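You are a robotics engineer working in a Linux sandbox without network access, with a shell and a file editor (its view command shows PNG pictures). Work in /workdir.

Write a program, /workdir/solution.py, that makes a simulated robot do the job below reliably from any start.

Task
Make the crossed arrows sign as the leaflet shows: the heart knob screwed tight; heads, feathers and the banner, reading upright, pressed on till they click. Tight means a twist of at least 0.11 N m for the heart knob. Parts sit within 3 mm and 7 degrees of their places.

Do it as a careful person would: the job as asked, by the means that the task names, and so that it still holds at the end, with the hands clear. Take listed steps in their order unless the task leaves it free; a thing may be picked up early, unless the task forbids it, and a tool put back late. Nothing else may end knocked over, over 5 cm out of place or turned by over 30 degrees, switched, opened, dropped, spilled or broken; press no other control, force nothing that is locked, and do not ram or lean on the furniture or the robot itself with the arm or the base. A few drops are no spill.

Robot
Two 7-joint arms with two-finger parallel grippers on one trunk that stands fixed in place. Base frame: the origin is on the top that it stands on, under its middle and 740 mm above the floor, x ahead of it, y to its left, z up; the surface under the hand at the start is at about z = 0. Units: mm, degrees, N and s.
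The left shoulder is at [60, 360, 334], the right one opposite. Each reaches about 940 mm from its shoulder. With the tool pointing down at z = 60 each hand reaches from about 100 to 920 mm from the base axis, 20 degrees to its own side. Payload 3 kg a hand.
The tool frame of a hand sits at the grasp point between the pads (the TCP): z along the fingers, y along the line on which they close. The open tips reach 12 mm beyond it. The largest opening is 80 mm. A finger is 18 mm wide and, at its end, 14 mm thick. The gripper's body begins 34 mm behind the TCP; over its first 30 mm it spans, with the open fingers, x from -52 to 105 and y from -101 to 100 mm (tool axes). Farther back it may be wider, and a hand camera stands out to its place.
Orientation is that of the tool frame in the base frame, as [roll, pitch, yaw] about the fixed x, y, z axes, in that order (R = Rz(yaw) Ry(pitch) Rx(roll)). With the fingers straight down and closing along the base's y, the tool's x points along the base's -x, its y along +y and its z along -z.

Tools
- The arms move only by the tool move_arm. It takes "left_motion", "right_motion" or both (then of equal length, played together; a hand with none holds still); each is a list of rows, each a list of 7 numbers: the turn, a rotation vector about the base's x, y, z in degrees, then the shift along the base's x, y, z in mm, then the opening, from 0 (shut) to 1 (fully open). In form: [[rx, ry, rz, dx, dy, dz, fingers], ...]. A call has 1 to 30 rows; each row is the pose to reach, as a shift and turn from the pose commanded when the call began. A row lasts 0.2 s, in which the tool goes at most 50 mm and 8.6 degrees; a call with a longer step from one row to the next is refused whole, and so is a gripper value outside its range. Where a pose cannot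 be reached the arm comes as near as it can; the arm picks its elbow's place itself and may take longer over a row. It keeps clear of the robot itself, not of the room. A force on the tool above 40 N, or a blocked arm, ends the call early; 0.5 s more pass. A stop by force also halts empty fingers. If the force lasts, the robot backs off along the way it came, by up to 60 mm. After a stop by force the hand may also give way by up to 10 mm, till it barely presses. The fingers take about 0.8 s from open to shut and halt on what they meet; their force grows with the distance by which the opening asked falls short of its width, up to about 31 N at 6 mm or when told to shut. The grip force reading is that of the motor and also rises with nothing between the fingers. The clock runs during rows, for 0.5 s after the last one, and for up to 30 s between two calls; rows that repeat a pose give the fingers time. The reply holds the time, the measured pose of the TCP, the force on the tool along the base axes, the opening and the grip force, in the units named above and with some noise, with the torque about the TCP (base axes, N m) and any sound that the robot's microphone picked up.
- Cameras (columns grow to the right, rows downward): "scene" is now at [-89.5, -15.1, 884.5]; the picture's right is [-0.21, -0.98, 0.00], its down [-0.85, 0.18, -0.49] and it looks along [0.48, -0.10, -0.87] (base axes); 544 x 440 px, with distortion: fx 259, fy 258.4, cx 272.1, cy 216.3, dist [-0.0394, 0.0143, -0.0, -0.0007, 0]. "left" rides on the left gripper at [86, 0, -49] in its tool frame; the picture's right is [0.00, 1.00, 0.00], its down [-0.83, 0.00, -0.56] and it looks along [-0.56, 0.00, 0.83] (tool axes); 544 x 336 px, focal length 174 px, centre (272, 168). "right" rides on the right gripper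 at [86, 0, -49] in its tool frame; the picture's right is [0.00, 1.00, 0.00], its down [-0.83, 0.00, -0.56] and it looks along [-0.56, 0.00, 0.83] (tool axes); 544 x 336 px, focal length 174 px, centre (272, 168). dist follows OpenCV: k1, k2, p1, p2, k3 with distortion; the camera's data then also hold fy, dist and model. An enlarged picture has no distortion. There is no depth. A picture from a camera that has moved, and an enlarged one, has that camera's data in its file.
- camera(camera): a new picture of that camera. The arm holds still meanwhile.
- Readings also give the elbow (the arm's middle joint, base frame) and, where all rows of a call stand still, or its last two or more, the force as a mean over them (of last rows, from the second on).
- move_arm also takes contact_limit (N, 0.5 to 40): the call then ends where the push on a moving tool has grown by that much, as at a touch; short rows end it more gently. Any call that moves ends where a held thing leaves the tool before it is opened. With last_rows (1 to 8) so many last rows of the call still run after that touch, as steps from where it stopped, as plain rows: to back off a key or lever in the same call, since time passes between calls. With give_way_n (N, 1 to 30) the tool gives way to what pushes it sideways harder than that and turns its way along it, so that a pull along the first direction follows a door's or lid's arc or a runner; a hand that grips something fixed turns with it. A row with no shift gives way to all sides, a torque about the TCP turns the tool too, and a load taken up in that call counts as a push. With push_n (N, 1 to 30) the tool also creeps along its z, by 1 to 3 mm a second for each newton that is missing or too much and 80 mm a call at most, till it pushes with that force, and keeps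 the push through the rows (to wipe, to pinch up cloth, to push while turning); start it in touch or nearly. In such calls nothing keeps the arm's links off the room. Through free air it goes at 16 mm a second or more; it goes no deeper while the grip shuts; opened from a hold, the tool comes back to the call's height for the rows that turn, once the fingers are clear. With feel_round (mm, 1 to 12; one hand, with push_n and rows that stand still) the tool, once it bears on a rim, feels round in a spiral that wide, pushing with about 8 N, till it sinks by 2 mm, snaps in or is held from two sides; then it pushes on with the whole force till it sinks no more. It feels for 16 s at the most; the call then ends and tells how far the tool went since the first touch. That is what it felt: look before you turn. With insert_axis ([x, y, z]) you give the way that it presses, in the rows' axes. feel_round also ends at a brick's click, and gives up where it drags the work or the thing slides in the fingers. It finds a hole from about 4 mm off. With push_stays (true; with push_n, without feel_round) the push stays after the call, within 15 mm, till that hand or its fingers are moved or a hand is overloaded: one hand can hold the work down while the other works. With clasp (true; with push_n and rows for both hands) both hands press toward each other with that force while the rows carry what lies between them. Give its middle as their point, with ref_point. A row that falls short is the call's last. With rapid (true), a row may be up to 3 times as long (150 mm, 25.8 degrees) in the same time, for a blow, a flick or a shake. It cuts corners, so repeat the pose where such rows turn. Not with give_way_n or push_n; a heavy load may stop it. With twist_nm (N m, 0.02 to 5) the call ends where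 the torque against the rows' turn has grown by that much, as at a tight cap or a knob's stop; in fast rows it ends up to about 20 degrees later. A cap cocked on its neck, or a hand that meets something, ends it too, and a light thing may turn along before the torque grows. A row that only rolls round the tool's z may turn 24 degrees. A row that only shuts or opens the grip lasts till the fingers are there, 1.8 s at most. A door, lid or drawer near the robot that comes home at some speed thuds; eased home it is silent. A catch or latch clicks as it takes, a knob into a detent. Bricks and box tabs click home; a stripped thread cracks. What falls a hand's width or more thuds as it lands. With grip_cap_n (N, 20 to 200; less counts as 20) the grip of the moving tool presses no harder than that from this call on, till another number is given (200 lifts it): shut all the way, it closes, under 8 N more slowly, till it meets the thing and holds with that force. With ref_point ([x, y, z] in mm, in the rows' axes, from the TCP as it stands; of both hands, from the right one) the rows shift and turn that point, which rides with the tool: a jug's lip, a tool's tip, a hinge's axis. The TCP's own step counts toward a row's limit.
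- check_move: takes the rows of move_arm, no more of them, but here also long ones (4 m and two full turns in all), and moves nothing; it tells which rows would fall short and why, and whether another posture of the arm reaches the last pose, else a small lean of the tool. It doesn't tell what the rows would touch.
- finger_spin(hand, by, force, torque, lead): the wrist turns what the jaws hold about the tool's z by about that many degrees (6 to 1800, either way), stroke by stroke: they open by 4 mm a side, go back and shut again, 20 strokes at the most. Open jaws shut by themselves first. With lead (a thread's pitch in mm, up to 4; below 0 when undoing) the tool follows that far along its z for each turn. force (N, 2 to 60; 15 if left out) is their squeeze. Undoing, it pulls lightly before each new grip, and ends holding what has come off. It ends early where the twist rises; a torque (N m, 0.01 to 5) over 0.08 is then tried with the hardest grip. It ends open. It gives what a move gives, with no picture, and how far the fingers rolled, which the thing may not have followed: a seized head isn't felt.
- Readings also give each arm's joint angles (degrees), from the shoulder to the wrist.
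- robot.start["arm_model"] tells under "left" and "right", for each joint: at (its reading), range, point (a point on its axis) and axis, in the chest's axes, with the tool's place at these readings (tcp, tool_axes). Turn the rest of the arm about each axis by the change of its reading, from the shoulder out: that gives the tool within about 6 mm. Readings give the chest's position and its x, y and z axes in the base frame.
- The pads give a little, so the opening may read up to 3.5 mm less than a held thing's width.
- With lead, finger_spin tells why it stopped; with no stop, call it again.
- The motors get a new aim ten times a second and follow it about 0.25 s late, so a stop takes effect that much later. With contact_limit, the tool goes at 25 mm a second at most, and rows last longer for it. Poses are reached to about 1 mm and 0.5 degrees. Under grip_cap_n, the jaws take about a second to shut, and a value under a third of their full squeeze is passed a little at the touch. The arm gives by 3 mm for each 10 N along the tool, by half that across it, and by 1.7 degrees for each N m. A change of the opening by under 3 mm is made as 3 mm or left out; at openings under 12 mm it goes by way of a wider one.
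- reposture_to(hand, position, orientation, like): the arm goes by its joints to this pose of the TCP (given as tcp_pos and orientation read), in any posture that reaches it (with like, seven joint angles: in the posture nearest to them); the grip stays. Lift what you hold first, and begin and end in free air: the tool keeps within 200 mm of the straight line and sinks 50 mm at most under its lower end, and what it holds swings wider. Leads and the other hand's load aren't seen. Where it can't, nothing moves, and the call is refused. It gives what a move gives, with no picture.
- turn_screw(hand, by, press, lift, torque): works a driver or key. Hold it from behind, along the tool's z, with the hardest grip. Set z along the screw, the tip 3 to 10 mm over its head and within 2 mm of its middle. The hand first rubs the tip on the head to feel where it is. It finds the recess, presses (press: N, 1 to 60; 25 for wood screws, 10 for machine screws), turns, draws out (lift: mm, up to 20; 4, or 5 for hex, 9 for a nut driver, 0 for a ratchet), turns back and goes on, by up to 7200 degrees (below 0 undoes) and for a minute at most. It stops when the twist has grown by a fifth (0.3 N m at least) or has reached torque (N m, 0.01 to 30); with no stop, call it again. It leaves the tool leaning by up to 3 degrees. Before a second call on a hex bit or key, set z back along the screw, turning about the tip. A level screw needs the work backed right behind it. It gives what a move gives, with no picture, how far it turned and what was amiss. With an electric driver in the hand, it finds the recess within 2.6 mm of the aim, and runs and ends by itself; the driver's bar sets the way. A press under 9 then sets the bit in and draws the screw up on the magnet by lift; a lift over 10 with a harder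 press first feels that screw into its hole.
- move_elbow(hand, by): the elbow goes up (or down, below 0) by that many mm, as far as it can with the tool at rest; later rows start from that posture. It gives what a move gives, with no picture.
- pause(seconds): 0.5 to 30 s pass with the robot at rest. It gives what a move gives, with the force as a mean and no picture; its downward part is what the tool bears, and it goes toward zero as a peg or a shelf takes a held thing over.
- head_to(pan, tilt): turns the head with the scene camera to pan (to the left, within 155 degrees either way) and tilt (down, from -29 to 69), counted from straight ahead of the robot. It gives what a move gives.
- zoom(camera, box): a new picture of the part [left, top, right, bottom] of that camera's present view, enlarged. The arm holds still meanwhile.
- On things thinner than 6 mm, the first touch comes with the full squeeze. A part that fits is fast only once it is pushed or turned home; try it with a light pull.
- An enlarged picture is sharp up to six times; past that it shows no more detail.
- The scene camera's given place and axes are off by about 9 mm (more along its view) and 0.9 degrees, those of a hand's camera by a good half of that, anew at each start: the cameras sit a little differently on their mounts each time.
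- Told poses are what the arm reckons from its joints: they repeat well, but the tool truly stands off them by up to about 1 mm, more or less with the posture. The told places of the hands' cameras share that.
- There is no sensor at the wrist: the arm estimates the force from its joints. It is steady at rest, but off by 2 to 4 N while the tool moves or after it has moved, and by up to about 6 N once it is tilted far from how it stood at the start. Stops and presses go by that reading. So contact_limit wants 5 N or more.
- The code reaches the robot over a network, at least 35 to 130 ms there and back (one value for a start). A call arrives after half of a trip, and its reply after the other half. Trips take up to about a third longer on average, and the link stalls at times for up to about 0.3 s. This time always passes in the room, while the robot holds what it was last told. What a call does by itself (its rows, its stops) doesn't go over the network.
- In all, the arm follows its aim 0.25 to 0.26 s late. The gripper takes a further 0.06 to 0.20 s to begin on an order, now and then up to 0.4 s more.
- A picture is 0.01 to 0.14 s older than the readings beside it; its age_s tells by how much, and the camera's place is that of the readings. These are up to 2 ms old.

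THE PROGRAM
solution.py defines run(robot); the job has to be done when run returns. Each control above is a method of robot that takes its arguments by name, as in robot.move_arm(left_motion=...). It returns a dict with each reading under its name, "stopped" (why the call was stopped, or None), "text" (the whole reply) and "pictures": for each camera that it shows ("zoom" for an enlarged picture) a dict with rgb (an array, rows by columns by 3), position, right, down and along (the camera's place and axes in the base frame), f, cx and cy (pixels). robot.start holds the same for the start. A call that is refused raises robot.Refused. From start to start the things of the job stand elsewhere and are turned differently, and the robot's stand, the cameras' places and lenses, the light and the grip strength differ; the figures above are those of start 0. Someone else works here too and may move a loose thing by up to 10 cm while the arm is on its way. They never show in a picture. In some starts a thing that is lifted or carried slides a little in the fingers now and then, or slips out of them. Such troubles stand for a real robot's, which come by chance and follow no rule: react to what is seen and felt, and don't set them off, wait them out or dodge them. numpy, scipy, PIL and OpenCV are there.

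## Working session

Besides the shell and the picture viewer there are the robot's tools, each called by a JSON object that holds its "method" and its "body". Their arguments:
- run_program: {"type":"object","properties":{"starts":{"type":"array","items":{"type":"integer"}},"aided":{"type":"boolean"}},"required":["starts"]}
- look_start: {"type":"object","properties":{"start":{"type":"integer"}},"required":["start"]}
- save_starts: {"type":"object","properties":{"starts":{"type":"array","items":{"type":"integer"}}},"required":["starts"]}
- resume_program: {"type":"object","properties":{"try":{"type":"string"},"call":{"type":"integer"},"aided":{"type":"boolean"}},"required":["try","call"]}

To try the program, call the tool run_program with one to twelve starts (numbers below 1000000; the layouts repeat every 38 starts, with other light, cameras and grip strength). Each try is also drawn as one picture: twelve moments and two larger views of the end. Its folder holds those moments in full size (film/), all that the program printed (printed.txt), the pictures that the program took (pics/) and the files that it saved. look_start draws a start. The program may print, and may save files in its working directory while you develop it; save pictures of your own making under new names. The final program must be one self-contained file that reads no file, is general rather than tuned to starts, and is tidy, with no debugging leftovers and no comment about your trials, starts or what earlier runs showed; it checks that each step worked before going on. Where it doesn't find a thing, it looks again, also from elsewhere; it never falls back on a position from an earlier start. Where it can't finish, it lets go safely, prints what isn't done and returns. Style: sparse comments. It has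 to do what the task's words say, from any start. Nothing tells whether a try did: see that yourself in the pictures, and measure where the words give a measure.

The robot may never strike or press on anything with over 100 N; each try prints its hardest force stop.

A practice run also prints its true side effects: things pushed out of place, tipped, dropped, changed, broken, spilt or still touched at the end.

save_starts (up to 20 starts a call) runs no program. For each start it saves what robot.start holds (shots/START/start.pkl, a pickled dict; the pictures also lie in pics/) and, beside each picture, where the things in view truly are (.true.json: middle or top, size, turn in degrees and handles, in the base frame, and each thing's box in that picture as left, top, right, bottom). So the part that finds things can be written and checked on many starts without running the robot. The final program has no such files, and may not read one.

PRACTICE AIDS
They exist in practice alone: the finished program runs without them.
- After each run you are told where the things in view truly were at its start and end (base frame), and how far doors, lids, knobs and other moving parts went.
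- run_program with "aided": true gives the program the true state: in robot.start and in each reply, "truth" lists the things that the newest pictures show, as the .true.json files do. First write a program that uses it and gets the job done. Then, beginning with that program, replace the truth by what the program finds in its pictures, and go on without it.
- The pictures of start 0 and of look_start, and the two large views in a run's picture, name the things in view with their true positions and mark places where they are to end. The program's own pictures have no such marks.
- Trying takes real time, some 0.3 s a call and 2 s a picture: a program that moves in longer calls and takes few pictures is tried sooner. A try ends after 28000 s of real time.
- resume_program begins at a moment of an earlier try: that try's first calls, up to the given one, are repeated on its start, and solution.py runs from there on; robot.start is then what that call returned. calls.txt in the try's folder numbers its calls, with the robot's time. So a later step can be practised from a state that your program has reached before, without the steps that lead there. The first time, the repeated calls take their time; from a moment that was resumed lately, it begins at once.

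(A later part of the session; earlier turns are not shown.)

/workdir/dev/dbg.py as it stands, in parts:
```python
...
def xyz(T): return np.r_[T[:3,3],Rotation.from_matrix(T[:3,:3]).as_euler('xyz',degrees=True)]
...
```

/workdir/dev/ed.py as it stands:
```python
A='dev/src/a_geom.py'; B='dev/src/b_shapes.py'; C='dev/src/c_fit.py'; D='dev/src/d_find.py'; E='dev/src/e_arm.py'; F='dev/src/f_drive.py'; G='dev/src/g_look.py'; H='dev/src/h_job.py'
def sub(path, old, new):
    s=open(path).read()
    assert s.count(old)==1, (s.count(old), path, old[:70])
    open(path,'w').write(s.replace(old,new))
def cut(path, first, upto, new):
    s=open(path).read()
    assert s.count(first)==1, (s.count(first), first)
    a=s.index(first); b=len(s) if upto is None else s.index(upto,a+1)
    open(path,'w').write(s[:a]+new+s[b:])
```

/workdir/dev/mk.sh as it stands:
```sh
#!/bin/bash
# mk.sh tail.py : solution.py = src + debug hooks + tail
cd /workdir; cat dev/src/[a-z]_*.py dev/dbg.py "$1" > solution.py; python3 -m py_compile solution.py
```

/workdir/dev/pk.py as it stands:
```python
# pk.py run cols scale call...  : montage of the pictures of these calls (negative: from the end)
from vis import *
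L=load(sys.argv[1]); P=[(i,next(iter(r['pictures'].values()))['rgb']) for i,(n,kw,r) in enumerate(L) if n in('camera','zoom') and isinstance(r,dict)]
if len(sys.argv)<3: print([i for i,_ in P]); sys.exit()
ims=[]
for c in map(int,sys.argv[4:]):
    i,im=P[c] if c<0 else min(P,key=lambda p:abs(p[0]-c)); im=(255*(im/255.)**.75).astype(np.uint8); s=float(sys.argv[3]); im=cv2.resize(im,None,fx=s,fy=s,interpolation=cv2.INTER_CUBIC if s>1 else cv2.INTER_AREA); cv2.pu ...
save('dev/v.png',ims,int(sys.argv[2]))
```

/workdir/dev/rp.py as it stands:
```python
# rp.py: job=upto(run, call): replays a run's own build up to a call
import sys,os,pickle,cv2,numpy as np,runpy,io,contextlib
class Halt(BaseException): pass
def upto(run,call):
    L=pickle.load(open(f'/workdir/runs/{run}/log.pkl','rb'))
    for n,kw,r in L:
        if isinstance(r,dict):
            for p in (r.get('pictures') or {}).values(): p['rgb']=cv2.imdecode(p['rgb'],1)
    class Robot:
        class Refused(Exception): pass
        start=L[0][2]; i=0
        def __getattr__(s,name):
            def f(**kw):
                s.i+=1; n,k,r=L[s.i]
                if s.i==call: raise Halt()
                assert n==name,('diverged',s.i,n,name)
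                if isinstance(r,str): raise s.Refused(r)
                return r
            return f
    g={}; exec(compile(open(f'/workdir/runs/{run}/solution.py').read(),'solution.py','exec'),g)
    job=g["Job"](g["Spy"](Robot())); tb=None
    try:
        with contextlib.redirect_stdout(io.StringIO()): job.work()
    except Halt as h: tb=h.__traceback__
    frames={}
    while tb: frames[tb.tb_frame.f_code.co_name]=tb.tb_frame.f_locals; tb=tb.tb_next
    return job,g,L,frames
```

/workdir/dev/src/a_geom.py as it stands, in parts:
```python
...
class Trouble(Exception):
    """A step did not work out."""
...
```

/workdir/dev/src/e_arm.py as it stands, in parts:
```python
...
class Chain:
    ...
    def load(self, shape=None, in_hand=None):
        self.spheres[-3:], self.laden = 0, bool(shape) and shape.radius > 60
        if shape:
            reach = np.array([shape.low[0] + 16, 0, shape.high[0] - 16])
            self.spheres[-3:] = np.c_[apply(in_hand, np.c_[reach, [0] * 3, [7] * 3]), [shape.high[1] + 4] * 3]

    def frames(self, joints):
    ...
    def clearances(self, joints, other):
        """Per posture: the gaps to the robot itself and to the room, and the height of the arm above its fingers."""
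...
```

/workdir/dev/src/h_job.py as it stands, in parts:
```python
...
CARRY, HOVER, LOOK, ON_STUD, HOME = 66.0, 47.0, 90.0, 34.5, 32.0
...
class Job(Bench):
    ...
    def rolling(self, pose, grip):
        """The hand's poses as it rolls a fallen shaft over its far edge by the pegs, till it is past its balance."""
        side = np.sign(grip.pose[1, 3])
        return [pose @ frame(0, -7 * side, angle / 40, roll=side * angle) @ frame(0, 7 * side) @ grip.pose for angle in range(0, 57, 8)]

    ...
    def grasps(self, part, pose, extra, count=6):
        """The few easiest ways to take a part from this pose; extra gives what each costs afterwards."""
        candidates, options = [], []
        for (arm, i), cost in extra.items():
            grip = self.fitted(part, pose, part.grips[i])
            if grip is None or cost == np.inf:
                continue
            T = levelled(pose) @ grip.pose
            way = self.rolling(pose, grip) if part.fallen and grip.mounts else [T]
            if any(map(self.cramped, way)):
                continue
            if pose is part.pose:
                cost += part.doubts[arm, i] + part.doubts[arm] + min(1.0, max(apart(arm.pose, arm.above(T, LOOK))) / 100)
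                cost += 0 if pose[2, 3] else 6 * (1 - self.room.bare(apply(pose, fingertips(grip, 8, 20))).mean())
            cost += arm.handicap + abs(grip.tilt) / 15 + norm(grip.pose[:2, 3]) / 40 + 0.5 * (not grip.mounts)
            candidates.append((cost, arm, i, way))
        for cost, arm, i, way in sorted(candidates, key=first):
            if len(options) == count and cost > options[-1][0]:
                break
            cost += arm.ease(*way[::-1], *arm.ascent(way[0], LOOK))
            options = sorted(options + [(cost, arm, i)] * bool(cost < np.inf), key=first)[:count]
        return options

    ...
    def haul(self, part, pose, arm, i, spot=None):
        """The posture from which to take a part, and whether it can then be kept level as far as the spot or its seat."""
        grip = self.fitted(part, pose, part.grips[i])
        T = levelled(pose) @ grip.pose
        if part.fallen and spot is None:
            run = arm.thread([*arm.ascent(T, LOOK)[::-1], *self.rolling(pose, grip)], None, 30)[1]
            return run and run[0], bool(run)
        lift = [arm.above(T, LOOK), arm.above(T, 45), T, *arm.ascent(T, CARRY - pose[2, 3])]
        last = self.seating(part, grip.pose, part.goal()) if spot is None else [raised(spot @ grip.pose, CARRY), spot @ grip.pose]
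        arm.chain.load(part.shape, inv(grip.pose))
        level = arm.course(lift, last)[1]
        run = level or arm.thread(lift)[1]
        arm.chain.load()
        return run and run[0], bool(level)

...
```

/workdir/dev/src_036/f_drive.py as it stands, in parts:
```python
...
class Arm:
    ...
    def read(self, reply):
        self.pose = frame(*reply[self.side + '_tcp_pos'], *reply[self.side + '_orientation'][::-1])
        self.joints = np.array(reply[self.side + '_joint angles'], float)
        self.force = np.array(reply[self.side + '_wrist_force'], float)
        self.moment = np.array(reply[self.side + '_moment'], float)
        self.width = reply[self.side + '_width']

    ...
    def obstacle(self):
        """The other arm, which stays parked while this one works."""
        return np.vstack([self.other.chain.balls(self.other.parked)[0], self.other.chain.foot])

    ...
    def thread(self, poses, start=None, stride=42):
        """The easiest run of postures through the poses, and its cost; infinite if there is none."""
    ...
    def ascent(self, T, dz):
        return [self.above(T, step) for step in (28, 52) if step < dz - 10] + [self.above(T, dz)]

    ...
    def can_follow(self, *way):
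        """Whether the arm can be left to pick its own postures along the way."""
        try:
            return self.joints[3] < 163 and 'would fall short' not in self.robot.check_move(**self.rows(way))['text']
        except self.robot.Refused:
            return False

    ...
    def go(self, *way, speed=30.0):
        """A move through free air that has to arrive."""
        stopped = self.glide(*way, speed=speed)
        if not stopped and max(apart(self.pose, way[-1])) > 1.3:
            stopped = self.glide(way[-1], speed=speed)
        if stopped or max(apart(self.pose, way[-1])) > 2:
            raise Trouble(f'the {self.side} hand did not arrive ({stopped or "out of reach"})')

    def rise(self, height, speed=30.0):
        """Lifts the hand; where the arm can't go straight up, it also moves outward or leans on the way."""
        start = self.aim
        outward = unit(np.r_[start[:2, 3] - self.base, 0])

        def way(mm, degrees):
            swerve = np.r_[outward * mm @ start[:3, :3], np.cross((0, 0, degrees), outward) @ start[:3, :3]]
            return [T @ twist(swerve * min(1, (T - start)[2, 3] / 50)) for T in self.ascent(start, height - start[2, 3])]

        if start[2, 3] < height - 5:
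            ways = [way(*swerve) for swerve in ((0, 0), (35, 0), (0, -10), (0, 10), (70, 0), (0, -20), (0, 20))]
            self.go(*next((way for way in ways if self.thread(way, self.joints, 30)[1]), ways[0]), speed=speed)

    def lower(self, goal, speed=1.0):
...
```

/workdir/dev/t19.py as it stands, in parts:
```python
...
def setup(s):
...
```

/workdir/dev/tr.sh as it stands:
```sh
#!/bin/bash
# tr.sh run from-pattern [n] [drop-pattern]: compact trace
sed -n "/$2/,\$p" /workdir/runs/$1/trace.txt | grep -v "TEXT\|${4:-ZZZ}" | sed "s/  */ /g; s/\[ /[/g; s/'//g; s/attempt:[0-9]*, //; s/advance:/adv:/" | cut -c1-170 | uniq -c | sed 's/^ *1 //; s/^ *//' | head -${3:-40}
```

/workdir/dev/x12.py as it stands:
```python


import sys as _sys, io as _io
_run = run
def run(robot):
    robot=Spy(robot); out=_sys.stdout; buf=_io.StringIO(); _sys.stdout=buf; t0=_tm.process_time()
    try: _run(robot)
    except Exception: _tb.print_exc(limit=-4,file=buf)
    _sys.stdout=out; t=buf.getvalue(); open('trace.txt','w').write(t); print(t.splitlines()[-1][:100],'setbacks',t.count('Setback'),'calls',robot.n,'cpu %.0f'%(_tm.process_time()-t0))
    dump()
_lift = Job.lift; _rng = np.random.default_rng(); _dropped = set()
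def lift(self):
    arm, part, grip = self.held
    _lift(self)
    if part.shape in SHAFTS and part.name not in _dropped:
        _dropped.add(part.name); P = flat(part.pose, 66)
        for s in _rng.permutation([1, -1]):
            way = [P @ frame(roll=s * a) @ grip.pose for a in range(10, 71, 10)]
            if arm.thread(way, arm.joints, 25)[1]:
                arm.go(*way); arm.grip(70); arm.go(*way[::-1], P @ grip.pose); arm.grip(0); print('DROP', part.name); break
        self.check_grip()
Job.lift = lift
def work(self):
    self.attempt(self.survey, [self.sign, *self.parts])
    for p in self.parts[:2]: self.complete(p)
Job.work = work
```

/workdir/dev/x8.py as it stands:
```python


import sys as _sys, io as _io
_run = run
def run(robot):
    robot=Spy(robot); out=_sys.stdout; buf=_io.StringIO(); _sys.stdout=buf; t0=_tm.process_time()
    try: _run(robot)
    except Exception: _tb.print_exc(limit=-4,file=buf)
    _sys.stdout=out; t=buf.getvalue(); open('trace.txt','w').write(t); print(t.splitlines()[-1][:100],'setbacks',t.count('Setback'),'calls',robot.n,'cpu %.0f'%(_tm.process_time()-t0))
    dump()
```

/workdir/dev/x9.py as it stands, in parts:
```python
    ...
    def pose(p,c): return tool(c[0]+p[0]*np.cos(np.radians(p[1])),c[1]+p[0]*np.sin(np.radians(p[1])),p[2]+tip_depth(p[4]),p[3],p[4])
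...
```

{"method": "run_program", "body": {"starts": [0,1,3,7,18,20], "aided": true}}

```text
start 0: the program ran to its end; ended at 140 s after 113 calls; force stops 0; side effects: none; picture: runs/037_start0/film.png
truly, at the start (base frame, mm): round sign middle [332.0, -38.0, 21.0], turned -87.0 degrees; white arrow shaft middle [290.0, 140.0, 12.0], turned -166.0 degrees; brown arrow shaft middle [332.0, -218.0, 12.0], turned 2.0 degrees; white arrow head middle [196.0, -312.0, 5.0], turned -54.0 degrees; white arrow feather middle [543.0, 300.0, 5.0], turned -99.0 degrees; brown arrow head middle [256.0, 288.0, 5.0], turned 144.0 degrees; brown arrow feather middle [325.0, -429.0, 5.0], turned 17.0 degrees; heart knob middle [628.0, -403.0, 13.0], turned -134.0 degrees; word banner middle [343.0, -339.0, 5.0], turned 26.0 degrees; leaflet middle [628.0, -63.0, 133.0], turned -90.0 degrees; light switch rocker middle [734.0, -500.0, 453.0], turned to 7.0 degrees (shut -7.0, open 7.0)
truly, at the end (base frame, mm): round sign middle [332.0, -38.0, 21.0], turned -87.0 degrees; white arrow shaft middle [332.0, -38.0, 30.0], turned -42.0 degrees; brown arrow shaft middle [332.0, -38.0, 30.0], turned 48.0 degrees; white arrow head middle [196.0, -312.0, 5.0], turned -54.0 degrees; white arrow feather middle [543.0, 300.0, 5.0], turned -99.0 degrees; brown arrow head middle [256.0, 288.0, 5.0], turned 144.0 degrees; brown arrow feather middle [325.0, -429.0, 5.0], turned 17.0 degrees; heart knob middle [628.0, -403.0, 13.0], turned -134.0 degrees; word banner middle [343.0, -339.0, 5.0], turned 26.0 degrees; pink long wedge block middle [428.0, 456.0, 9.0], turned 4.0 degrees; red short wedge block middle [421.0, 383.0, 9.0], turned -3.0 degrees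; white square block middle [428.0, 527.0, 9.0], turned -176.0 degrees; red square block middle [283.0, 454.0, 9.0], turned -178.0 degrees; pink slim slant block middle [283.0, 381.0, 9.0], turned 4.0 degrees; teal wide slant block middle [283.0, 527.0, 9.0], turned -176.0 degrees
truly, parts that move: light switch rocker turns from -7 (shut) to 7 (open) degrees: 7 at the start, 7 to 7 on the way, 7 at the end
Not done: heart knob, white head, brown head, white feather, brown feather, banner. setbacks 0 calls 113 cpu 32

start 1: the program ran to its end; ended at 246 s after 194 calls; force stops 0; side effects: none; picture: runs/037_start1/film.png
truly, at the start (base frame, mm): round sign middle [364.0, -92.0, 21.0], turned -91.0 degrees; white arrow shaft middle [314.0, 225.0, 12.0], turned 107.0 degrees; brown arrow shaft middle [265.0, -264.0, 12.0], turned 1.0 degrees; white arrow head middle [253.0, -376.0, 5.0], turned 75.0 degrees; white arrow feather middle [184.0, 158.0, 5.0], turned -104.0 degrees; brown arrow head middle [451.0, 175.0, 5.0], turned -13.0 degrees; brown arrow feather middle [426.0, -342.0, 5.0], turned -162.0 degrees; heart knob middle [341.0, -316.0, 13.0], turned -1.0 degrees; word banner middle [418.0, -442.0, 5.0], turned -161.0 degrees; leaflet middle [614.0, -24.0, 133.0], turned -94.0 degrees; light switch rocker middle [734.0, -500.0, 453.0], turned to 7.0 degrees (shut -7.0, open 7.0)
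truly, at the end (base frame, mm): round sign middle [364.0, -92.0, 21.0], turned -91.0 degrees; white arrow shaft middle [365.0, -92.0, 30.0], turned -46.0 degrees; brown arrow shaft middle [364.0, -92.0, 30.0], turned 44.0 degrees; white arrow head middle [253.0, -376.0, 5.0], turned 75.0 degrees; white arrow feather middle [184.0, 158.0, 5.0], turned -104.0 degrees; brown arrow head middle [451.0, 175.0, 5.0], turned -13.0 degrees; brown arrow feather middle [426.0, -342.0, 5.0], turned -162.0 degrees; heart knob middle [341.0, -316.0, 13.0], turned -1.0 degrees; word banner middle [418.0, -442.0, 5.0], turned -161.0 degrees; pink long wedge block middle [428.0, 456.0, 9.0], turned 4.0 degrees; red short wedge block middle [421.0, 383.0, 9.0], turned -3.0 degrees; white square block middle [428.0, 527.0, 9.0], turned -176.0 degrees; red square block middle [283.0, 454.0, 9.0], turned -178.0 degrees; pink slim slant block middle [283.0, 381.0, 9.0], turned 4.0 degrees; teal wide slant block middle [283.0, 527.0, 9.0], turned -176.0 degrees
truly, parts that move: light switch rocker turns from -7 (shut) to 7 (open) degrees: 7 at the start, 7 to 7 on the way, 7 at the end
Not done: heart knob, white head, brown head, white feather, brown feather, banner. setbacks 1 calls 194 cpu 49

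start 3: the program ran to its end; ended at 179 s after 142 calls; force stops 0; side effects: none; picture: runs/037_start3/film.png
truly, at the start (base frame, mm): round sign middle [381.0, -510.0, 21.0], turned -85.0 degrees; white arrow shaft middle [358.0, -322.0, 12.0], turned -15.0 degrees; brown arrow shaft middle [88.0, -645.0, 12.0], turned -111.0 degrees; white arrow head middle [142.0, -459.0, 5.0], turned 42.0 degrees; white arrow feather middle [310.0, -202.0, 5.0], turned 146.0 degrees; brown arrow head middle [154.0, -264.0, 5.0], turned -112.0 degrees; brown arrow feather middle [189.0, -806.0, 5.0], turned -54.0 degrees; heart knob middle [378.0, -777.0, 13.0], turned 139.0 degrees; word banner middle [250.0, -712.0, 5.0], turned -179.0 degrees; red short wedge block middle [422.0, -67.0, 9.0], turned -3.0 degrees; pink long wedge block middle [428.0, 6.0, 9.0], turned 4.0 degrees; white square block middle [428.0, 77.0, 9.0], turned -176.0 degrees; pink slim slant block middle [283.0, -69.0, 9.0], turned 4.0 degrees; leaflet middle [632.0, 255.0, 133.0], turned -90.0 degrees; red square block middle [283.0, 4.0, 9.0], turned -178.0 degrees
truly, at the end (base frame, mm): round sign middle [381.0, -510.0, 21.0], turned -85.0 degrees; white arrow shaft middle [381.0, -509.0, 30.0], turned -40.0 degrees; brown arrow shaft middle [381.0, -509.0, 30.0], turned 50.0 degrees; white arrow head middle [142.0, -459.0, 5.0], turned 42.0 degrees; white arrow feather middle [310.0, -202.0, 5.0], turned 146.0 degrees; brown arrow head middle [154.0, -264.0, 5.0], turned -112.0 degrees; brown arrow feather middle [189.0, -806.0, 5.0], turned -54.0 degrees; heart knob middle [378.0, -777.0, 13.0], turned 139.0 degrees; word banner middle [250.0, -712.0,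 5.0], turned -179.0 degrees; pink long wedge block middle [428.0, 431.0, 9.0], turned 177.0 degrees; pink slim slant block middle [428.0, 506.0, 9.0], turned 177.0 degrees; red short wedge block middle [276.0, 504.0, 9.0], turned -178.0 degrees; teal wide slant block middle [428.0, 579.0, 9.0], turned 2.0 degrees; quilt frame middle [358.0, 255.0, 18.0], turned -90.0 degrees; leaflet middle [632.0, 255.0, 133.0], turned -90.0 degrees
truly, parts that move: light switch rocker turns from -7 (shut) to 7 (open) degrees: 7 at the start, 7 to 7 on the way, 7 at the end
Not done: heart knob, white head, brown head, white feather, brown feather, banner. setbacks 0 calls 142 cpu 49

start 7: the program ran to its end; ended at 182 s after 143 calls; force stops 0; side effects: none; picture: runs/037_start7/film.png
truly, at the start (base frame, mm): round sign middle [325.0, -470.0, 21.0], turned -90.0 degrees; white arrow shaft middle [320.0, -297.0, 12.0], turned 0.0 degrees; brown arrow shaft middle [338.0, -642.0, 12.0], turned 10.0 degrees; white arrow head middle [188.0, -674.0, 5.0], turned 4.0 degrees; white arrow feather middle [392.0, -199.0, 5.0], turned -37.0 degrees; brown arrow head middle [228.0, -224.0, 5.0], turned 171.0 degrees; brown arrow feather middle [357.0, -842.0, 5.0], turned 15.0 degrees; heart knob middle [433.0, -752.0, 13.0], turned -164.0 degrees; word banner middle [88.0, -758.0, 5.0], turned -153.0 degrees; red short wedge block middle [372.0, -17.0, 9.0], turned -3.0 degrees; pink long wedge block middle [378.0, 56.0, 9.0], turned 4.0 degrees; white square block middle [378.0, 127.0, 9.0], turned -176.0 degrees; leaflet middle [565.0, -448.0, 133.0], turned -88.0 degrees
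truly, at the end (base frame, mm): round sign middle [325.0, -470.0, 21.0], turned -90.0 degrees; white arrow shaft middle [325.0, -470.0, 30.0], turned -45.0 degrees; brown arrow shaft middle [325.0, -470.0, 30.0], turned 45.0 degrees; white arrow head middle [188.0, -674.0, 5.0], turned 4.0 degrees; white arrow feather middle [392.0, -199.0, 5.0], turned -37.0 degrees; brown arrow head middle [228.0, -224.0, 5.0], turned 171.0 degrees; brown arrow feather middle [357.0, -842.0, 5.0], turned 15.0 degrees; heart knob middle [433.0, -752.0, 13.0], turned -164.0 degrees; word banner middle [88.0, -758.0, 5.0], turned -153.0 degrees; pink long wedge block middle [378.0, 481.0, 9.0], turned 177.0 degrees; leaflet middle [582.0, 305.0, 133.0], turned -90.0 degrees; pink slim slant block middle [378.0, 556.0, 9.0], turned 177.0 degrees; quilt frame middle [308.0, 305.0, 18.0], turned -90.0 degrees; teal wide slant block middle [378.0, 629.0, 9.0], turned 2.0 degrees; red short wedge block middle [226.0, 554.0, 9.0], turned -178.0 degrees; light switch rocker middle [684.0, -900.0, 453.0], turned to 7.0 degrees (shut -7.0, open 7.0)
truly, parts that move: light switch rocker turns from -7 (shut) to 7 (open) degrees: 7 at the start, 7 to 7 on the way, 7 at the end
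Not done: heart knob, white head, brown head, white feather, brown feather, banner. setbacks 0 calls 143 cpu 48

start 18: the program ran to its end; ended at 171 s after 130 calls; force stops 0; side effects: none; picture: runs/037_start18/film.png
truly, at the start (base frame, mm): round sign middle [263.0, -32.0, 21.0], turned 78.0 degrees; white arrow shaft middle [496.0, 30.0, 12.0], turned -91.0 degrees; brown arrow shaft middle [461.0, -248.0, 12.0], turned -102.0 degrees; white arrow head middle [164.0, -231.0, 5.0], turned -157.0 degrees; white arrow feather middle [257.0, 204.0, 5.0], turned -178.0 degrees; brown arrow head middle [427.0, 276.0, 5.0], turned 90.0 degrees; brown arrow feather middle [265.0, -312.0, 5.0], turned -140.0 degrees; heart knob middle [306.0, -398.0, 13.0], turned 175.0 degrees; word banner middle [348.0, -247.0, 5.0], turned -98.0 degrees; leaflet middle [632.0, -15.0, 133.0], turned -90.0 degrees; light switch rocker middle [734.0, -450.0, 453.0], turned to 7.0 degrees (shut -7.0, open 7.0)
truly, at the end (base frame, mm): round sign middle [263.0, -32.0, 21.0], turned 78.0 degrees; white arrow shaft middle [263.0, -32.0, 30.0], turned 124.0 degrees; brown arrow shaft middle [263.0, -32.0, 30.0], turned -146.0 degrees; white arrow head middle [164.0, -231.0, 5.0], turned -157.0 degrees; white arrow feather middle [257.0, 204.0, 5.0], turned -178.0 degrees; brown arrow head middle [427.0, 276.0, 5.0], turned 90.0 degrees; brown arrow feather middle [265.0, -312.0, 5.0], turned -140.0 degrees; heart knob middle [306.0, -398.0, 13.0], turned 175.0 degrees; word banner middle [348.0, -247.0, 5.0], turned -98.0 degrees; red short wedge block middle [421.0, 433.0, 9.0], turned -3.0 degrees; pink long wedge block middle [428.0, 506.0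, 9.0], turned 4.0 degrees; pink slim slant block middle [283.0, 431.0, 9.0], turned 4.0 degrees; red square block middle [283.0, 504.0, 9.0], turned -178.0 degrees; white square block middle [428.0, 577.0, 9.0], turned -176.0 degrees; teal wide slant block middle [283.0, 577.0, 9.0], turned -176.0 degrees
truly, parts that move: light switch rocker turns from -7 (shut) to 7 (open) degrees: 7 at the start, 7 to 7 on the way, 7 at the end
Not done: heart knob, white head, brown head, white feather, brown feather, banner. setbacks 0 calls 130 cpu 37

start 20: the program ran to its end; ended at 213 s after 152 calls; force stops 0; side effects: none; picture: runs/037_start20/film.png
truly, at the start (base frame, mm): round sign middle [374.0, -434.0, 21.0], turned -87.0 degrees; white arrow shaft middle [179.0, -392.0, 12.0], turned 85.0 degrees; brown arrow shaft middle [317.0, -586.0, 12.0], turned -180.0 degrees; white arrow head middle [180.0, -667.0, 5.0], turned 123.0 degrees; white arrow feather middle [426.0, -149.0, 5.0], turned 33.0 degrees; brown arrow head middle [135.0, -247.0, 5.0], turned -167.0 degrees; brown arrow feather middle [305.0, -694.0, 5.0], turned -135.0 degrees; heart knob middle [480.0, -624.0, 13.0], turned -143.0 degrees; word banner middle [135.0, -762.0, 5.0], turned -77.0 degrees; red short wedge block middle [422.0, 33.0, 9.0], turned -3.0 degrees; pink long wedge block middle [428.0, 106.0, 9.0], turned 4.0 degrees; white square block middle [428.0, 177.0, 9.0], turned -176.0 degrees; leaflet middle [632.0, 355.0, 133.0], turned -90.0 degrees
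truly, at the end (base frame, mm): round sign middle [374.0, -434.0, 21.0], turned -87.0 degrees; white arrow shaft middle [374.0, -434.0, 30.0], turned -42.0 degrees; brown arrow shaft middle [374.0, -434.0, 30.0], turned 48.0 degrees; white arrow head middle [180.0, -667.0, 5.0], turned 123.0 degrees; white arrow feather middle [426.0, -149.0, 5.0], turned 33.0 degrees; brown arrow head middle [135.0, -247.0, 5.0], turned -167.0 degrees; brown arrow feather middle [305.0, -694.0, 5.0], turned -135.0 degrees; heart knob middle [480.0, -624.0, 13.0], turned -143.0 degrees; word banner middle [135.0, -762.0, 5.0], turned -77.0 degrees; quilt frame middle [358.0, 355.0, 18.0], turned -90.0 degrees; pink long wedge block middle [428.0, 531.0, 9.0], turned 177.0 degrees; leaflet middle [632.0, 355.0, 133.0], turned -90.0 degrees; pink slim slant block middle [428.0, 606.0, 9.0], turned 177.0 degrees; red short wedge block middle [276.0, 604.0, 9.0], turned -178.0 degrees
truly, parts that move: light switch rocker turns from -7 (shut) to 7 (open) degrees: 7 at the start, 7 to 7 on the way, 7 at the end
Not done: heart knob, white head, brown head, white feather, brown feather, banner. setbacks 0 calls 152 cpu 51
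```

```bash
cd /workdir; grep -c DROP runs/037*/trace.txt; dev/tr.sh 037_start1 "== white" 45 "fit sign\|saw sign\|held\|off"; cat > dev/t68.py <<'E'
from rp import *
job,g,L,fr=upto('037_start0',40)
print(list(fr))
E

```

```text
runs/037_start0/trace.txt:0
runs/037_start1/trace.txt:0
runs/037_start18/trace.txt:0
runs/037_start20/trace.txt:0
runs/037_start3/trace.txt:0
runs/037_start7/trace.txt:0
== white shaft call 14
mount left [2.8 -0.7 0. 0. -0.5 -0.5] 0.34
mount right [-1. -3.9 12.5 -0.2 -0.4 -0.6] 0.3
saw white shaft [314.1 224. 0. 0. 0. 107.4] 0.85 0.94 
saw white shaft [313.7 224.3 0. 0. 0. 107.3] 0.8 0.97 
fit white shaft [-0.5 -0.2 0.3 0. 0. 0.1] 0.95
grip white shaft right 14 15.2 [0.8 -0.3 -0.1 0.1 0. -0.1] [-0.3 0.2 1.2] [40. 52. 30. 99. -38. 40. -17.]
at 59 [adv:1974, lift:2119, lift:1572, go:853]
saw white shaft [301.1 224.1 0. 0. 0. 104.3] 0.84 0.78 1
saw white shaft [301.7 223.4 0. 0. 0. 104.1] 0.87 0.76 1
fit white shaft [0.2 -0.5 -0.4 -0.1 0. 0.1] 0.75
grip white shaft left 0 33.5 [0. -0. 0.4 -0.1 0.1 -0.1] [1.9 -0.4 2.2] [41. 18. -0. 165. -3. -3. 58.]
rolled None [326. 150.2 29.3 -179.8 -56. -165.9] [-0.5 -0.7 1.1] 33.5
saw white shaft [317.3 226.7 0. 0. 0. 105.6] 0.83 0.94 
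fit white shaft [-0.2 -0.3 0.1 -0. -0.1 0. ] 0.94
grip white shaft right 0 15.2 [0.5 -0.4 0.2 -0.1 -0.1 -0.2] [-1.4 -1. 1.1] [56. 43. 9. 108. -11. 30. -34.]
short 0.54 [-1.8 0.5 2.6] [0.1 0.2 -0. 0. -0. -0.2] 152.9
push [-2.1 0.8 5. ] [0. 0.2 0.1 0. 0.1 -0.1]
fit white shaft [0.2 0.3 0.4 -0.4 -0.2 0.2] 0.96
== brown shaft call 149
saw brown shaft [266.4 -265.1 0. 0. 0. 1.1] 0.64 0.92 
fit brown shaft [0.1 -0.1 -0.3 -0. -0.1 0. ] 0.9
grip brown shaft left 21 15.2 [-0.5 -0. -0.4 0.1 -0.2 -0.1] [0.8 -1. 1.6] [46. 52. 27. 96. -34. 40. -89.]
short -0.01 [0.8 0.7 2.2] [0.5 -0.2 0.5 -0.2 -0.1 0.1] 127.4
push [-1.4 2.2 8.7] [0.1 0.6 0.9 -0.2 -0.1 0.1]
fit brown shaft [0.3 -0.8 0.5 -1.7 -0.6 0. ] 0.87
Not done: heart knob, white head, brown head, white feather, brown feather, banner.
```

```bash
cd /workdir; sed -i 's/P = flat(part.pose, 66)/P = flat(part.pose, 100); arm.rise(114)/; s/range(10, 71, 10)/range(10, 61, 10)/; s/arm.joints, 25)/arm.joints, 35)/' dev/x12.py; dev/mk.sh dev/x12.py
```

```text
(no output)
```

{"method": "run_program", "body": {"starts": [0,3,7,18,20], "aided": true}}

```text
start 0: the program ran to its end; ended at 345 s after 266 calls; force stops 0; side effects: none; picture: runs/038_start0/film.png
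truly, at the start (base frame, mm): round sign middle [332.0, -38.0, 21.0], turned -87.0 degrees; white arrow shaft middle [290.0, 140.0, 12.0], turned -166.0 degrees; brown arrow shaft middle [332.0, -218.0, 12.0], turned 2.0 degrees; white arrow head middle [196.0, -312.0, 5.0], turned -54.0 degrees; white arrow feather middle [543.0, 300.0, 5.0], turned -99.0 degrees; brown arrow head middle [256.0, 288.0, 5.0], turned 144.0 degrees; brown arrow feather middle [325.0, -429.0, 5.0], turned 17.0 degrees; heart knob middle [628.0, -403.0, 13.0], turned -134.0 degrees; word banner middle [343.0, -339.0, 5.0], turned 26.0 degrees; leaflet middle [628.0, -63.0, 133.0], turned -90.0 degrees; light switch rocker middle [734.0, -500.0, 453.0], turned to 7.0 degrees (shut -7.0, open 7.0)
truly, at the end (base frame, mm): round sign middle [332.0, -38.0, 21.0], turned -87.0 degrees; white arrow shaft middle [332.0, -38.0, 30.0], turned -42.0 degrees; brown arrow shaft middle [332.0, -38.0, 30.0], turned 48.0 degrees; white arrow head middle [196.0, -312.0, 5.0], turned -54.0 degrees; white arrow feather middle [543.0, 300.0, 5.0], turned -99.0 degrees; brown arrow head middle [256.0, 288.0, 5.0], turned 144.0 degrees; brown arrow feather middle [325.0, -429.0, 5.0], turned 17.0 degrees; heart knob middle [628.0, -403.0, 13.0], turned -134.0 degrees; word banner middle [343.0, -339.0, 5.0], turned 26.0 degrees; pink long wedge block middle [428.0, 456.0, 9.0], turned 4.0 degrees; red short wedge block middle [421.0, 383.0, 9.0], turned -3.0 degrees; white square block middle [428.0, 527.0, 9.0], turned -176.0 degrees; red square block middle [283.0, 454.0, 9.0], turned -178.0 degrees; pink slim slant block middle [283.0, 381.0, 9.0], turned 4.0 degrees; teal wide slant block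 middle [283.0, 527.0, 9.0], turned -176.0 degrees
truly, parts that move: light switch rocker turns from -7 (shut) to 7 (open) degrees: 7 at the start, 7 to 7 on the way, 7 at the end
Not done: heart knob, white head, brown head, white feather, brown feather, banner. setbacks 3 calls 266 cpu 55

start 3: the program ran to its end; ended at 321 s after 259 calls; force stops 0; side effects: none; picture: runs/038_start3/film.png
truly, at the start (base frame, mm): round sign middle [381.0, -510.0, 21.0], turned -85.0 degrees; white arrow shaft middle [358.0, -322.0, 12.0], turned -15.0 degrees; brown arrow shaft middle [88.0, -645.0, 12.0], turned -111.0 degrees; white arrow head middle [142.0, -459.0, 5.0], turned 42.0 degrees; white arrow feather middle [310.0, -202.0, 5.0], turned 146.0 degrees; brown arrow head middle [154.0, -264.0, 5.0], turned -112.0 degrees; brown arrow feather middle [189.0, -806.0, 5.0], turned -54.0 degrees; heart knob middle [378.0, -777.0, 13.0], turned 139.0 degrees; word banner middle [250.0, -712.0, 5.0], turned -179.0 degrees; red short wedge block middle [422.0, -67.0, 9.0], turned -3.0 degrees; pink long wedge block middle [428.0, 6.0, 9.0], turned 4.0 degrees; white square block middle [428.0, 77.0, 9.0], turned -176.0 degrees; pink slim slant block middle [283.0, -69.0, 9.0], turned 4.0 degrees; leaflet middle [632.0, 255.0, 133.0], turned -90.0 degrees; red square block middle [283.0, 4.0, 9.0], turned -178.0 degrees
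truly, at the end (base frame, mm): round sign middle [381.0, -510.0, 21.0], turned -85.0 degrees; white arrow shaft middle [381.0, -510.0, 30.0], turned -40.0 degrees; brown arrow shaft middle [382.0, -510.0, 30.0], turned 51.0 degrees; white arrow head middle [142.0, -459.0, 5.0], turned 42.0 degrees; white arrow feather middle [310.0, -202.0, 5.0], turned 146.0 degrees; brown arrow head middle [154.0, -264.0, 5.0], turned -112.0 degrees; brown arrow feather middle [189.0, -806.0, 5.0], turned -54.0 degrees; heart knob middle [378.0, -777.0, 13.0], turned 139.0 degrees; word banner middle [250.0, -712.0, 5.0], turned -179.0 degrees; pink long wedge block middle [428.0, 431.0, 9.0], turned 177.0 degrees; pink slim slant block middle [428.0, 506.0, 9.0], turned 177.0 degrees; red short wedge block middle [276.0, 504.0, 9.0], turned -178.0 degrees; teal wide slant block middle [428.0, 579.0, 9.0], turned 2.0 degrees; quilt frame middle [358.0, 255.0, 18.0], turned -90.0 degrees; leaflet middle [632.0, 255.0, 133.0], turned -90.0 degrees
truly, parts that move: light switch rocker turns from -7 (shut) to 7 (open) degrees: 7 at the start, 7 to 7 on the way, 7 at the end
Not done: heart knob, white head, brown head, white feather, brown feather, banner. setbacks 2 calls 259 cpu 61

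start 7: the program ran to its end; ended at 362 s after 302 calls; force stops 0; side effects: none; picture: runs/038_start7/film.png
truly, at the start (base frame, mm): round sign middle [325.0, -470.0, 21.0], turned -90.0 degrees; white arrow shaft middle [320.0, -297.0, 12.0], turned 0.0 degrees; brown arrow shaft middle [338.0, -642.0, 12.0], turned 10.0 degrees; white arrow head middle [188.0, -674.0, 5.0], turned 4.0 degrees; white arrow feather middle [392.0, -199.0, 5.0], turned -37.0 degrees; brown arrow head middle [228.0, -224.0, 5.0], turned 171.0 degrees; brown arrow feather middle [357.0, -842.0, 5.0], turned 15.0 degrees; heart knob middle [433.0, -752.0, 13.0], turned -164.0 degrees; word banner middle [88.0, -758.0, 5.0], turned -153.0 degrees; red short wedge block middle [372.0, -17.0, 9.0], turned -3.0 degrees; pink long wedge block middle [378.0, 56.0, 9.0], turned 4.0 degrees; white square block middle [378.0, 127.0, 9.0], turned -176.0 degrees; leaflet middle [565.0, -448.0, 133.0], turned -88.0 degrees
truly, at the end (base frame, mm): round sign middle [324.0, -470.0, 21.0], turned -91.0 degrees; white arrow shaft middle [325.0, -470.0, 30.0], turned -46.0 degrees; brown arrow shaft middle [325.0, -470.0, 30.0], turned 44.0 degrees; white arrow head middle [188.0, -674.0, 5.0], turned 4.0 degrees; white arrow feather middle [313.0, -241.0, 5.0], turned -35.0 degrees; brown arrow head middle [228.0, -224.0, 5.0], turned 171.0 degrees; brown arrow feather middle [357.0, -842.0, 5.0], turned 15.0 degrees; heart knob middle [433.0, -752.0, 13.0], turned -164.0 degrees; word banner middle [88.0, -758.0, 5.0], turned -153.0 degrees; pink long wedge block middle [378.0, 481.0, 9.0], turned 177.0 degrees; leaflet middle [582.0, 305.0, 133.0], turned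 -90.0 degrees; pink slim slant block middle [378.0, 556.0, 9.0], turned 177.0 degrees; quilt frame middle [308.0, 305.0, 18.0], turned -90.0 degrees; leaflet middle [571.0, -647.0, 133.0], turned -81.0 degrees; teal wide slant block middle [378.0, 629.0, 9.0], turned 2.0 degrees; red short wedge block middle [226.0, 554.0, 9.0], turned -178.0 degrees
truly, parts that move: light switch rocker turns from -7 (shut) to 7 (open) degrees: 7 at the start, 7 to 7 on the way, 7 at the end
Not done: heart knob, white head, brown head, white feather, brown feather, banner. setbacks 3 calls 302 cpu 63

start 18: the program ran to its end; ended at 219 s after 181 calls; force stops 0; side effects: none; picture: runs/038_start18/film.png
truly, at the start (base frame, mm): round sign middle [263.0, -32.0, 21.0], turned 78.0 degrees; white arrow shaft middle [496.0, 30.0, 12.0], turned -91.0 degrees; brown arrow shaft middle [461.0, -248.0, 12.0], turned -102.0 degrees; white arrow head middle [164.0, -231.0, 5.0], turned -157.0 degrees; white arrow feather middle [257.0, 204.0, 5.0], turned -178.0 degrees; brown arrow head middle [427.0, 276.0, 5.0], turned 90.0 degrees; brown arrow feather middle [265.0, -312.0, 5.0], turned -140.0 degrees; heart knob middle [306.0, -398.0, 13.0], turned 175.0 degrees; word banner middle [348.0, -247.0, 5.0], turned -98.0 degrees; leaflet middle [632.0, -15.0, 133.0], turned -90.0 degrees; light switch rocker middle [734.0, -450.0, 453.0], turned to 7.0 degrees (shut -7.0, open 7.0)
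truly, at the end (base frame, mm): round sign middle [262.0, -32.0, 21.0], turned 78.0 degrees; white arrow shaft middle [262.0, -32.0, 30.0], turned 124.0 degrees; brown arrow shaft middle [263.0, -32.0, 30.0], turned -147.0 degrees; white arrow head middle [164.0, -231.0, 5.0], turned -157.0 degrees; white arrow feather middle [257.0, 204.0, 5.0], turned -178.0 degrees; brown arrow head middle [427.0, 276.0, 5.0], turned 90.0 degrees; brown arrow feather middle [265.0, -312.0, 5.0], turned -140.0 degrees; heart knob middle [306.0, -398.0, 13.0], turned 175.0 degrees; word banner middle [348.0, -247.0, 5.0], turned -98.0 degrees; red short wedge block middle [421.0, 433.0, 9.0], turned -3.0 degrees; pink long wedge block middle [428.0, 506.0, 9.0], turned 4.0 degrees; pink slim slant block middle [283.0, 431.0, 9.0], turned 4.0 degrees; red square block middle [283.0, 504.0, 9.0], turned -178.0 degrees; white square block middle [428.0, 577.0, 9.0], turned -176.0 degrees; teal wide slant block middle [283.0, 577.0, 9.0], turned -176.0 degrees
truly, parts that move: light switch rocker turns from -7 (shut) to 7 (open) degrees: 7 at the start, 7 to 7 on the way, 7 at the end
Not done: heart knob, white head, brown head, white feather, brown feather, banner. setbacks 1 calls 181 cpu 40

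start 20: the program ran to its end; ended at 267 s after 195 calls; force stops 0; side effects: none; picture: runs/038_start20/film.png
truly, at the start (base frame, mm): round sign middle [374.0, -434.0, 21.0], turned -87.0 degrees; white arrow shaft middle [179.0, -392.0, 12.0], turned 85.0 degrees; brown arrow shaft middle [317.0, -586.0, 12.0], turned -180.0 degrees; white arrow head middle [180.0, -667.0, 5.0], turned 123.0 degrees; white arrow feather middle [426.0, -149.0, 5.0], turned 33.0 degrees; brown arrow head middle [135.0, -247.0, 5.0], turned -167.0 degrees; brown arrow feather middle [305.0, -694.0, 5.0], turned -135.0 degrees; heart knob middle [480.0, -624.0, 13.0], turned -143.0 degrees; word banner middle [135.0, -762.0, 5.0], turned -77.0 degrees; red short wedge block middle [422.0, 33.0, 9.0], turned -3.0 degrees; pink long wedge block middle [428.0, 106.0, 9.0], turned 4.0 degrees; white square block middle [428.0, 177.0, 9.0], turned -176.0 degrees; leaflet middle [632.0, 355.0, 133.0], turned -90.0 degrees
truly, at the end (base frame, mm): round sign middle [374.0, -434.0, 21.0], turned -87.0 degrees; white arrow shaft middle [374.0, -433.0, 30.0], turned -43.0 degrees; brown arrow shaft middle [283.0, -585.0, 12.0], turned 163.0 degrees; white arrow head middle [180.0, -667.0, 5.0], turned 123.0 degrees; white arrow feather middle [426.0, -149.0, 5.0], turned 33.0 degrees; brown arrow head middle [135.0, -247.0, 5.0], turned -167.0 degrees; brown arrow feather middle [305.0, -694.0, 5.0], turned -135.0 degrees; heart knob middle [480.0, -624.0, 13.0], turned -143.0 degrees; word banner middle [135.0, -762.0, 5.0], turned -77.0 degrees; quilt frame middle [358.0, 355.0, 18.0], turned -90.0 degrees; pink long wedge block middle [428.0,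 531.0, 9.0], turned 177.0 degrees; leaflet middle [632.0, 355.0, 133.0], turned -90.0 degrees; pink slim slant block middle [428.0, 606.0, 9.0], turned 177.0 degrees; red short wedge block middle [276.0, 604.0, 9.0], turned -178.0 degrees
truly, parts that move: light switch rocker turns from -7 (shut) to 7 (open) degrees: 7 at the start, 7 to 7 on the way, 7 at the end
Not done: brown shaft, heart knob, white head, brown head, white feather, brown feather, banner. setbacks 25 calls 195 cpu 68
```

```bash
cd /workdir; for s in 0 3 7 18; do echo "-- $s"; grep "DROP\|Setb\|rolled\|^==\|STOP\|REFUS\|saw.*shaft.* [12]$" runs/038_start$s/trace.txt | sed 's/  */ /g' | cut -c1-130; done; dev/tr.sh 038_start20 "== brown" 24 "fit sign\|saw sign\|held\|off"; python3 dev/pk.py 038_start20 2 0.9 -3 -2
```

```text
-- 0
== white shaft call 14
 REFUSED 44 reposture_to [309. 145. 89.] [-60. 35. 83. 162. -72. 37. -76.] it found no way there; nothing moved
 REFUSED 45 reposture_to [309. 145. 89.] [-59. 27. 83. 163. -65. 30. -80.] it found no way there; nothing moved
 REFUSED 46 reposture_to [309. 145. 89.] [-58. 20. 84. 164. -57. 24. -85.] it found no way there; nothing moved
 REFUSED 48 reposture_to [309. 145. 106.] [-66. 34. 91. 163. -66. 37. -80.] it found no way there; nothing moved
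 REFUSED 49 reposture_to [309. 145. 106.] [-67. 26. 93. 164. -58. 31. -84.] it found no way there; nothing moved
 REFUSED 50 reposture_to [309. 145. 106.] [-66. 41. 89. 162. -71. 44. -77.] it found no way there; nothing moved
 REFUSED 51 reposture_to [309. 145. 106.] [-69. 20. 97. 165. -51. 26. -89.] it found no way there; nothing moved
DROP white shaft
Setback: the white shaft is not held as it should be.
 saw white shaft [ 292.5 157.3 0. 0. 0. -171.4] 0.82 0.93 2
 saw white shaft [ 292. 156.7 0. 0. 0. -171.4] 0.85 0.86 2
 rolled None [368.5 163.8 29.5 179.8 -55.9 98.9] [ 2.2 0.4 -0.6] 33.8
== brown shaft call 154
DROP brown shaft
Setback: the brown shaft is not held as it should be.
 saw brown shaft [ 345.7 -244.6 0. 0. 0. -3.1] 0.83 0.71 1
 saw brown shaft [ 344.9 -244.9 0. 0. 0. -3.2] 0.9 0.61 2
 saw brown shaft [ 345.2 -244.5 0. 0. 0. -3.3] 0.9 0.76 2
Setback: the brown shaft no longer lies as it did.
 saw brown shaft [ 345.1 -245.7 0. 0. 0. -3.1] 0.9 0.81 2
 rolled None [ 429.9 -245.9 29. -179.7 -55.9 -93. ] [-0.2 1.4 1.7] 16.5
-- 3
== white shaft call 18
 STOP 61 reposture_to stopped (right hand): the held thing left the tool; the commanded pose is now the measured one
Setback: the right hand did not arrive (stopped (right hand): the held thing left the tool; the commanded pose is now the measured
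== brown shaft call 136
DROP brown shaft
Setback: the brown shaft is not held as it should be.
 saw brown shaft [ 91.1 -636.6 0. 0. 0. -123.8] 0.76 0.88 1
 saw brown shaft [ 91.7 -637.1 0. 0. 0. -123.9] 0.9 0.84 1
 rolled None [ 40.1 -704.6 29.6 179.9 -56. -34. ] [-0.9 -1.6 1.5] 16.5
-- 7
== white shaft call 18
 STOP 54 move_arm stopped in row 7 (right hand): the held thing left the tool; the commanded pose is now the measured one
Setback: the right hand did not arrive (stopped in row 7 (right hand): the held thing left the tool; the commanded pose is now the
DROP white shaft
Setback: the white shaft is not held as it should be.
 saw white shaft [ 325.6 -277.3 0. 0. 0. -2.6] 0.85 0.81 1
 saw white shaft [ 325.5 -277.1 0. 0. 0. -2.6] 0.88 0.83 1
 saw white shaft [ 401.1 -119.3 0. 0. 0. -2.7] 0.85 0.78 1
 rolled None [ 323.8 -120.5 29.8 180. -56.1 87.2] [0. 2. 0.9] 33.4
== brown shaft call 217
DROP brown shaft
Setback: the brown shaft is not held as it should be.
-- 18
== white shaft call 12
== brown shaft call 114
DROP brown shaft
Setback: the brown shaft is not held as it should be.
== brown shaft call 113
saw brown shaft [318. -585.5 0. 0. 0. -179.9] 0.65 0.97 
fit brown shaft [-0.1 0.2 0.3 0. 0. 0. ] 0.95
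grip brown shaft right 14 15.2 [-0.3 -0.4 -0.3 -0. 0.1 0. ] [0. 1.7 0.4] [47. 57. -65. 156. 98. 50. 76.]
DROP brown shaft
at 136 [adv:1974, lift:2126, check_grip:1590]
saw brown shaft [315. -549.3 0. 0. 0. 162.9] 0.79 0.84 1
saw brown shaft [315. -549.6 0. 0. 0. 162.9] 0.75 0.93 1
fit brown shaft [-0.3 -0.2 0.1 0. -0. -0.1] 0.89
grip brown shaft right 44 13.3 [-0.3 -0. -0.3 0.2 -0.1 -0. ] [1.4 -1.1 0.9] [-45. 23. 17. 153. 128. -8. 39.]
saw brown shaft [279.2 -600.7 0. 0. 0. 162.9] 0.89 0.78 1
fit brown shaft [-0.3 -0.1 -0.2 -0. -0. 0. ] 0.67
grip brown shaft right 1 16.7 [-0.3 0. -0.6 -0. 0. 0.1] [0.2 0.8 2.9] [-55. 23. -19. 153. -124. -9. -21.]
rolled None [199.9 -570.8 28.8 -179.9 -56. -106.9] [0.8 2.6 0.3] 16.7
Setback: the right arm cannot move that way.
at 195 [adv:1973, roll_upright:1579, let_go:1616, rise:866, go:849, glide:824, inch:828, follow:845]
Setback: the right arm cannot move that way.
at 195 [recover:1998, rise:866, go:849, glide:824, inch:828, follow:845]
Setback: the right arm cannot move that way.
at 195 [adv:1964, travel:935, rise:866, go:849, glide:824, inch:828, follow:845]
Setback: the right arm cannot move that way.
at 195 [recover:1998, rise:866, go:849, glide:824, inch:828, follow:845]
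Setback: the right arm cannot move that way.
at 195 [adv:1964, travel:935, rise:866, go:849, glide:824, inch:828, follow:845]
```

View /workdir/dev/v.png

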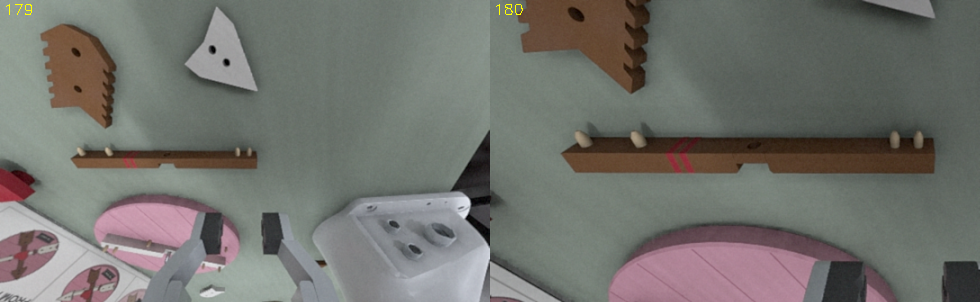

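```bash
cd /workdir; python3 - <<'E'
exec(open('dev/ed.py').read())
sub(F,'''            self.go(*next((way for way in ways if self.thread(way, self.joints, 30)[1]), ways[0]), speed=speed)
''','''            found = next((way for way in ways if self.thread(way, self.joints, 30)[1]), None)
            if found or self.can_follow(*ways[0]):
                self.go(*found or ways[0], speed=speed)
            else:
                self.wriggle(height)

    def wriggle(self, height):
        """Works the hand upward out of a tight spot by small joint moves."""
        for _ in range(15):
            joints = (self.joints + self.dice.normal(0, 3, (800, 7))).clip(self.chain.low + 1, self.chain.high - 1)
            shift = self.chain.frames(joints)[:, 7, :3, 3] - self.pose[:3, 3]
            room = np.min(self.chain.clearances(joints, self.obstacle()), 0)
            gain = shift[:, 2].clip(max=22) - 0.6 * norm(shift[:, :2], axis=1) + 1.5 * room.clip(max=15)
            try:
                self.swing(joints[gain.argmax()], 0)
            except self.robot.Refused:
                continue
            print('   wriggled', xyz(self.pose), room[gain.argmax()])  # DEBUG
            if self.pose[2, 3] > height - 5:
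                return
        raise Trouble(f'the {self.side} hand cannot rise')
''')
sub(H,'''            run = arm.thread([*arm.ascent(T, LOOK)[::-1], *self.rolling(pose, grip)], None, 30)[1]
''','''            way = self.rolling(pose, grip)
            run = arm.thread([*arm.ascent(T, LOOK)[::-1], *way, *arm.ascent(way[-1], LOOK)], None, 30)[1]
''')
E
cd dev; cat > t68.py <<'E'
from t19 import *
L=load('038_start20'); b,T=setup(20); a=b.arms[0]
for k in range(193,196): 
    print(k,L[k][0],L[k][2] if isinstance(L[k][2],str) else L[k][2]['text'][:200] if L[k][0]=='check_move' else '')
    if L[k][0]!='check_move': a.read(L[k][2])
a.aim=a.pose; print(xyz(a.pose),a.joints,a.chain.clearances(a.joints[None],a.obstacle()))
def swing(q,d): a.joints=q; a.pose=a.aim=a.chain.frames(q)[0,7]
a.swing=swing; b.robot.Refused=KeyError; a.wriggle(118); print(a.joints)
E
python3 t68.py
```

```text
193 reposture_to 
194 reposture_to 
195 reposture_to 
[ 200.  -571.1   50.8 -179.9  -55.9 -106.9] [ -34.4   11.5    6.   171.8 -103.5   57.8    3.5] (array([12.52]), array([393.32]), array([30.73]))
   wriggled [ 208.91 -585.32   69.2  -171.09  -59.47 -118.06] 19.347540307592567
   wriggled [ 208.49 -594.07   91.48 -172.54  -62.96 -116.  ] 11.341845945823536
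   wriggled [ 215.07 -601.21  106.81 -161.92  -62.57 -130.36] 14.854729702384304
   wriggled [ 228.79 -604.21  128.69 -155.38  -68.01 -133.76] 15.259463107445725
[-27.91   0.48   5.96 171.33 -91.48  69.72   0.83]
```

```bash
cd /workdir; dev/mk.sh dev/x8.py
```

```text
(no output)
```

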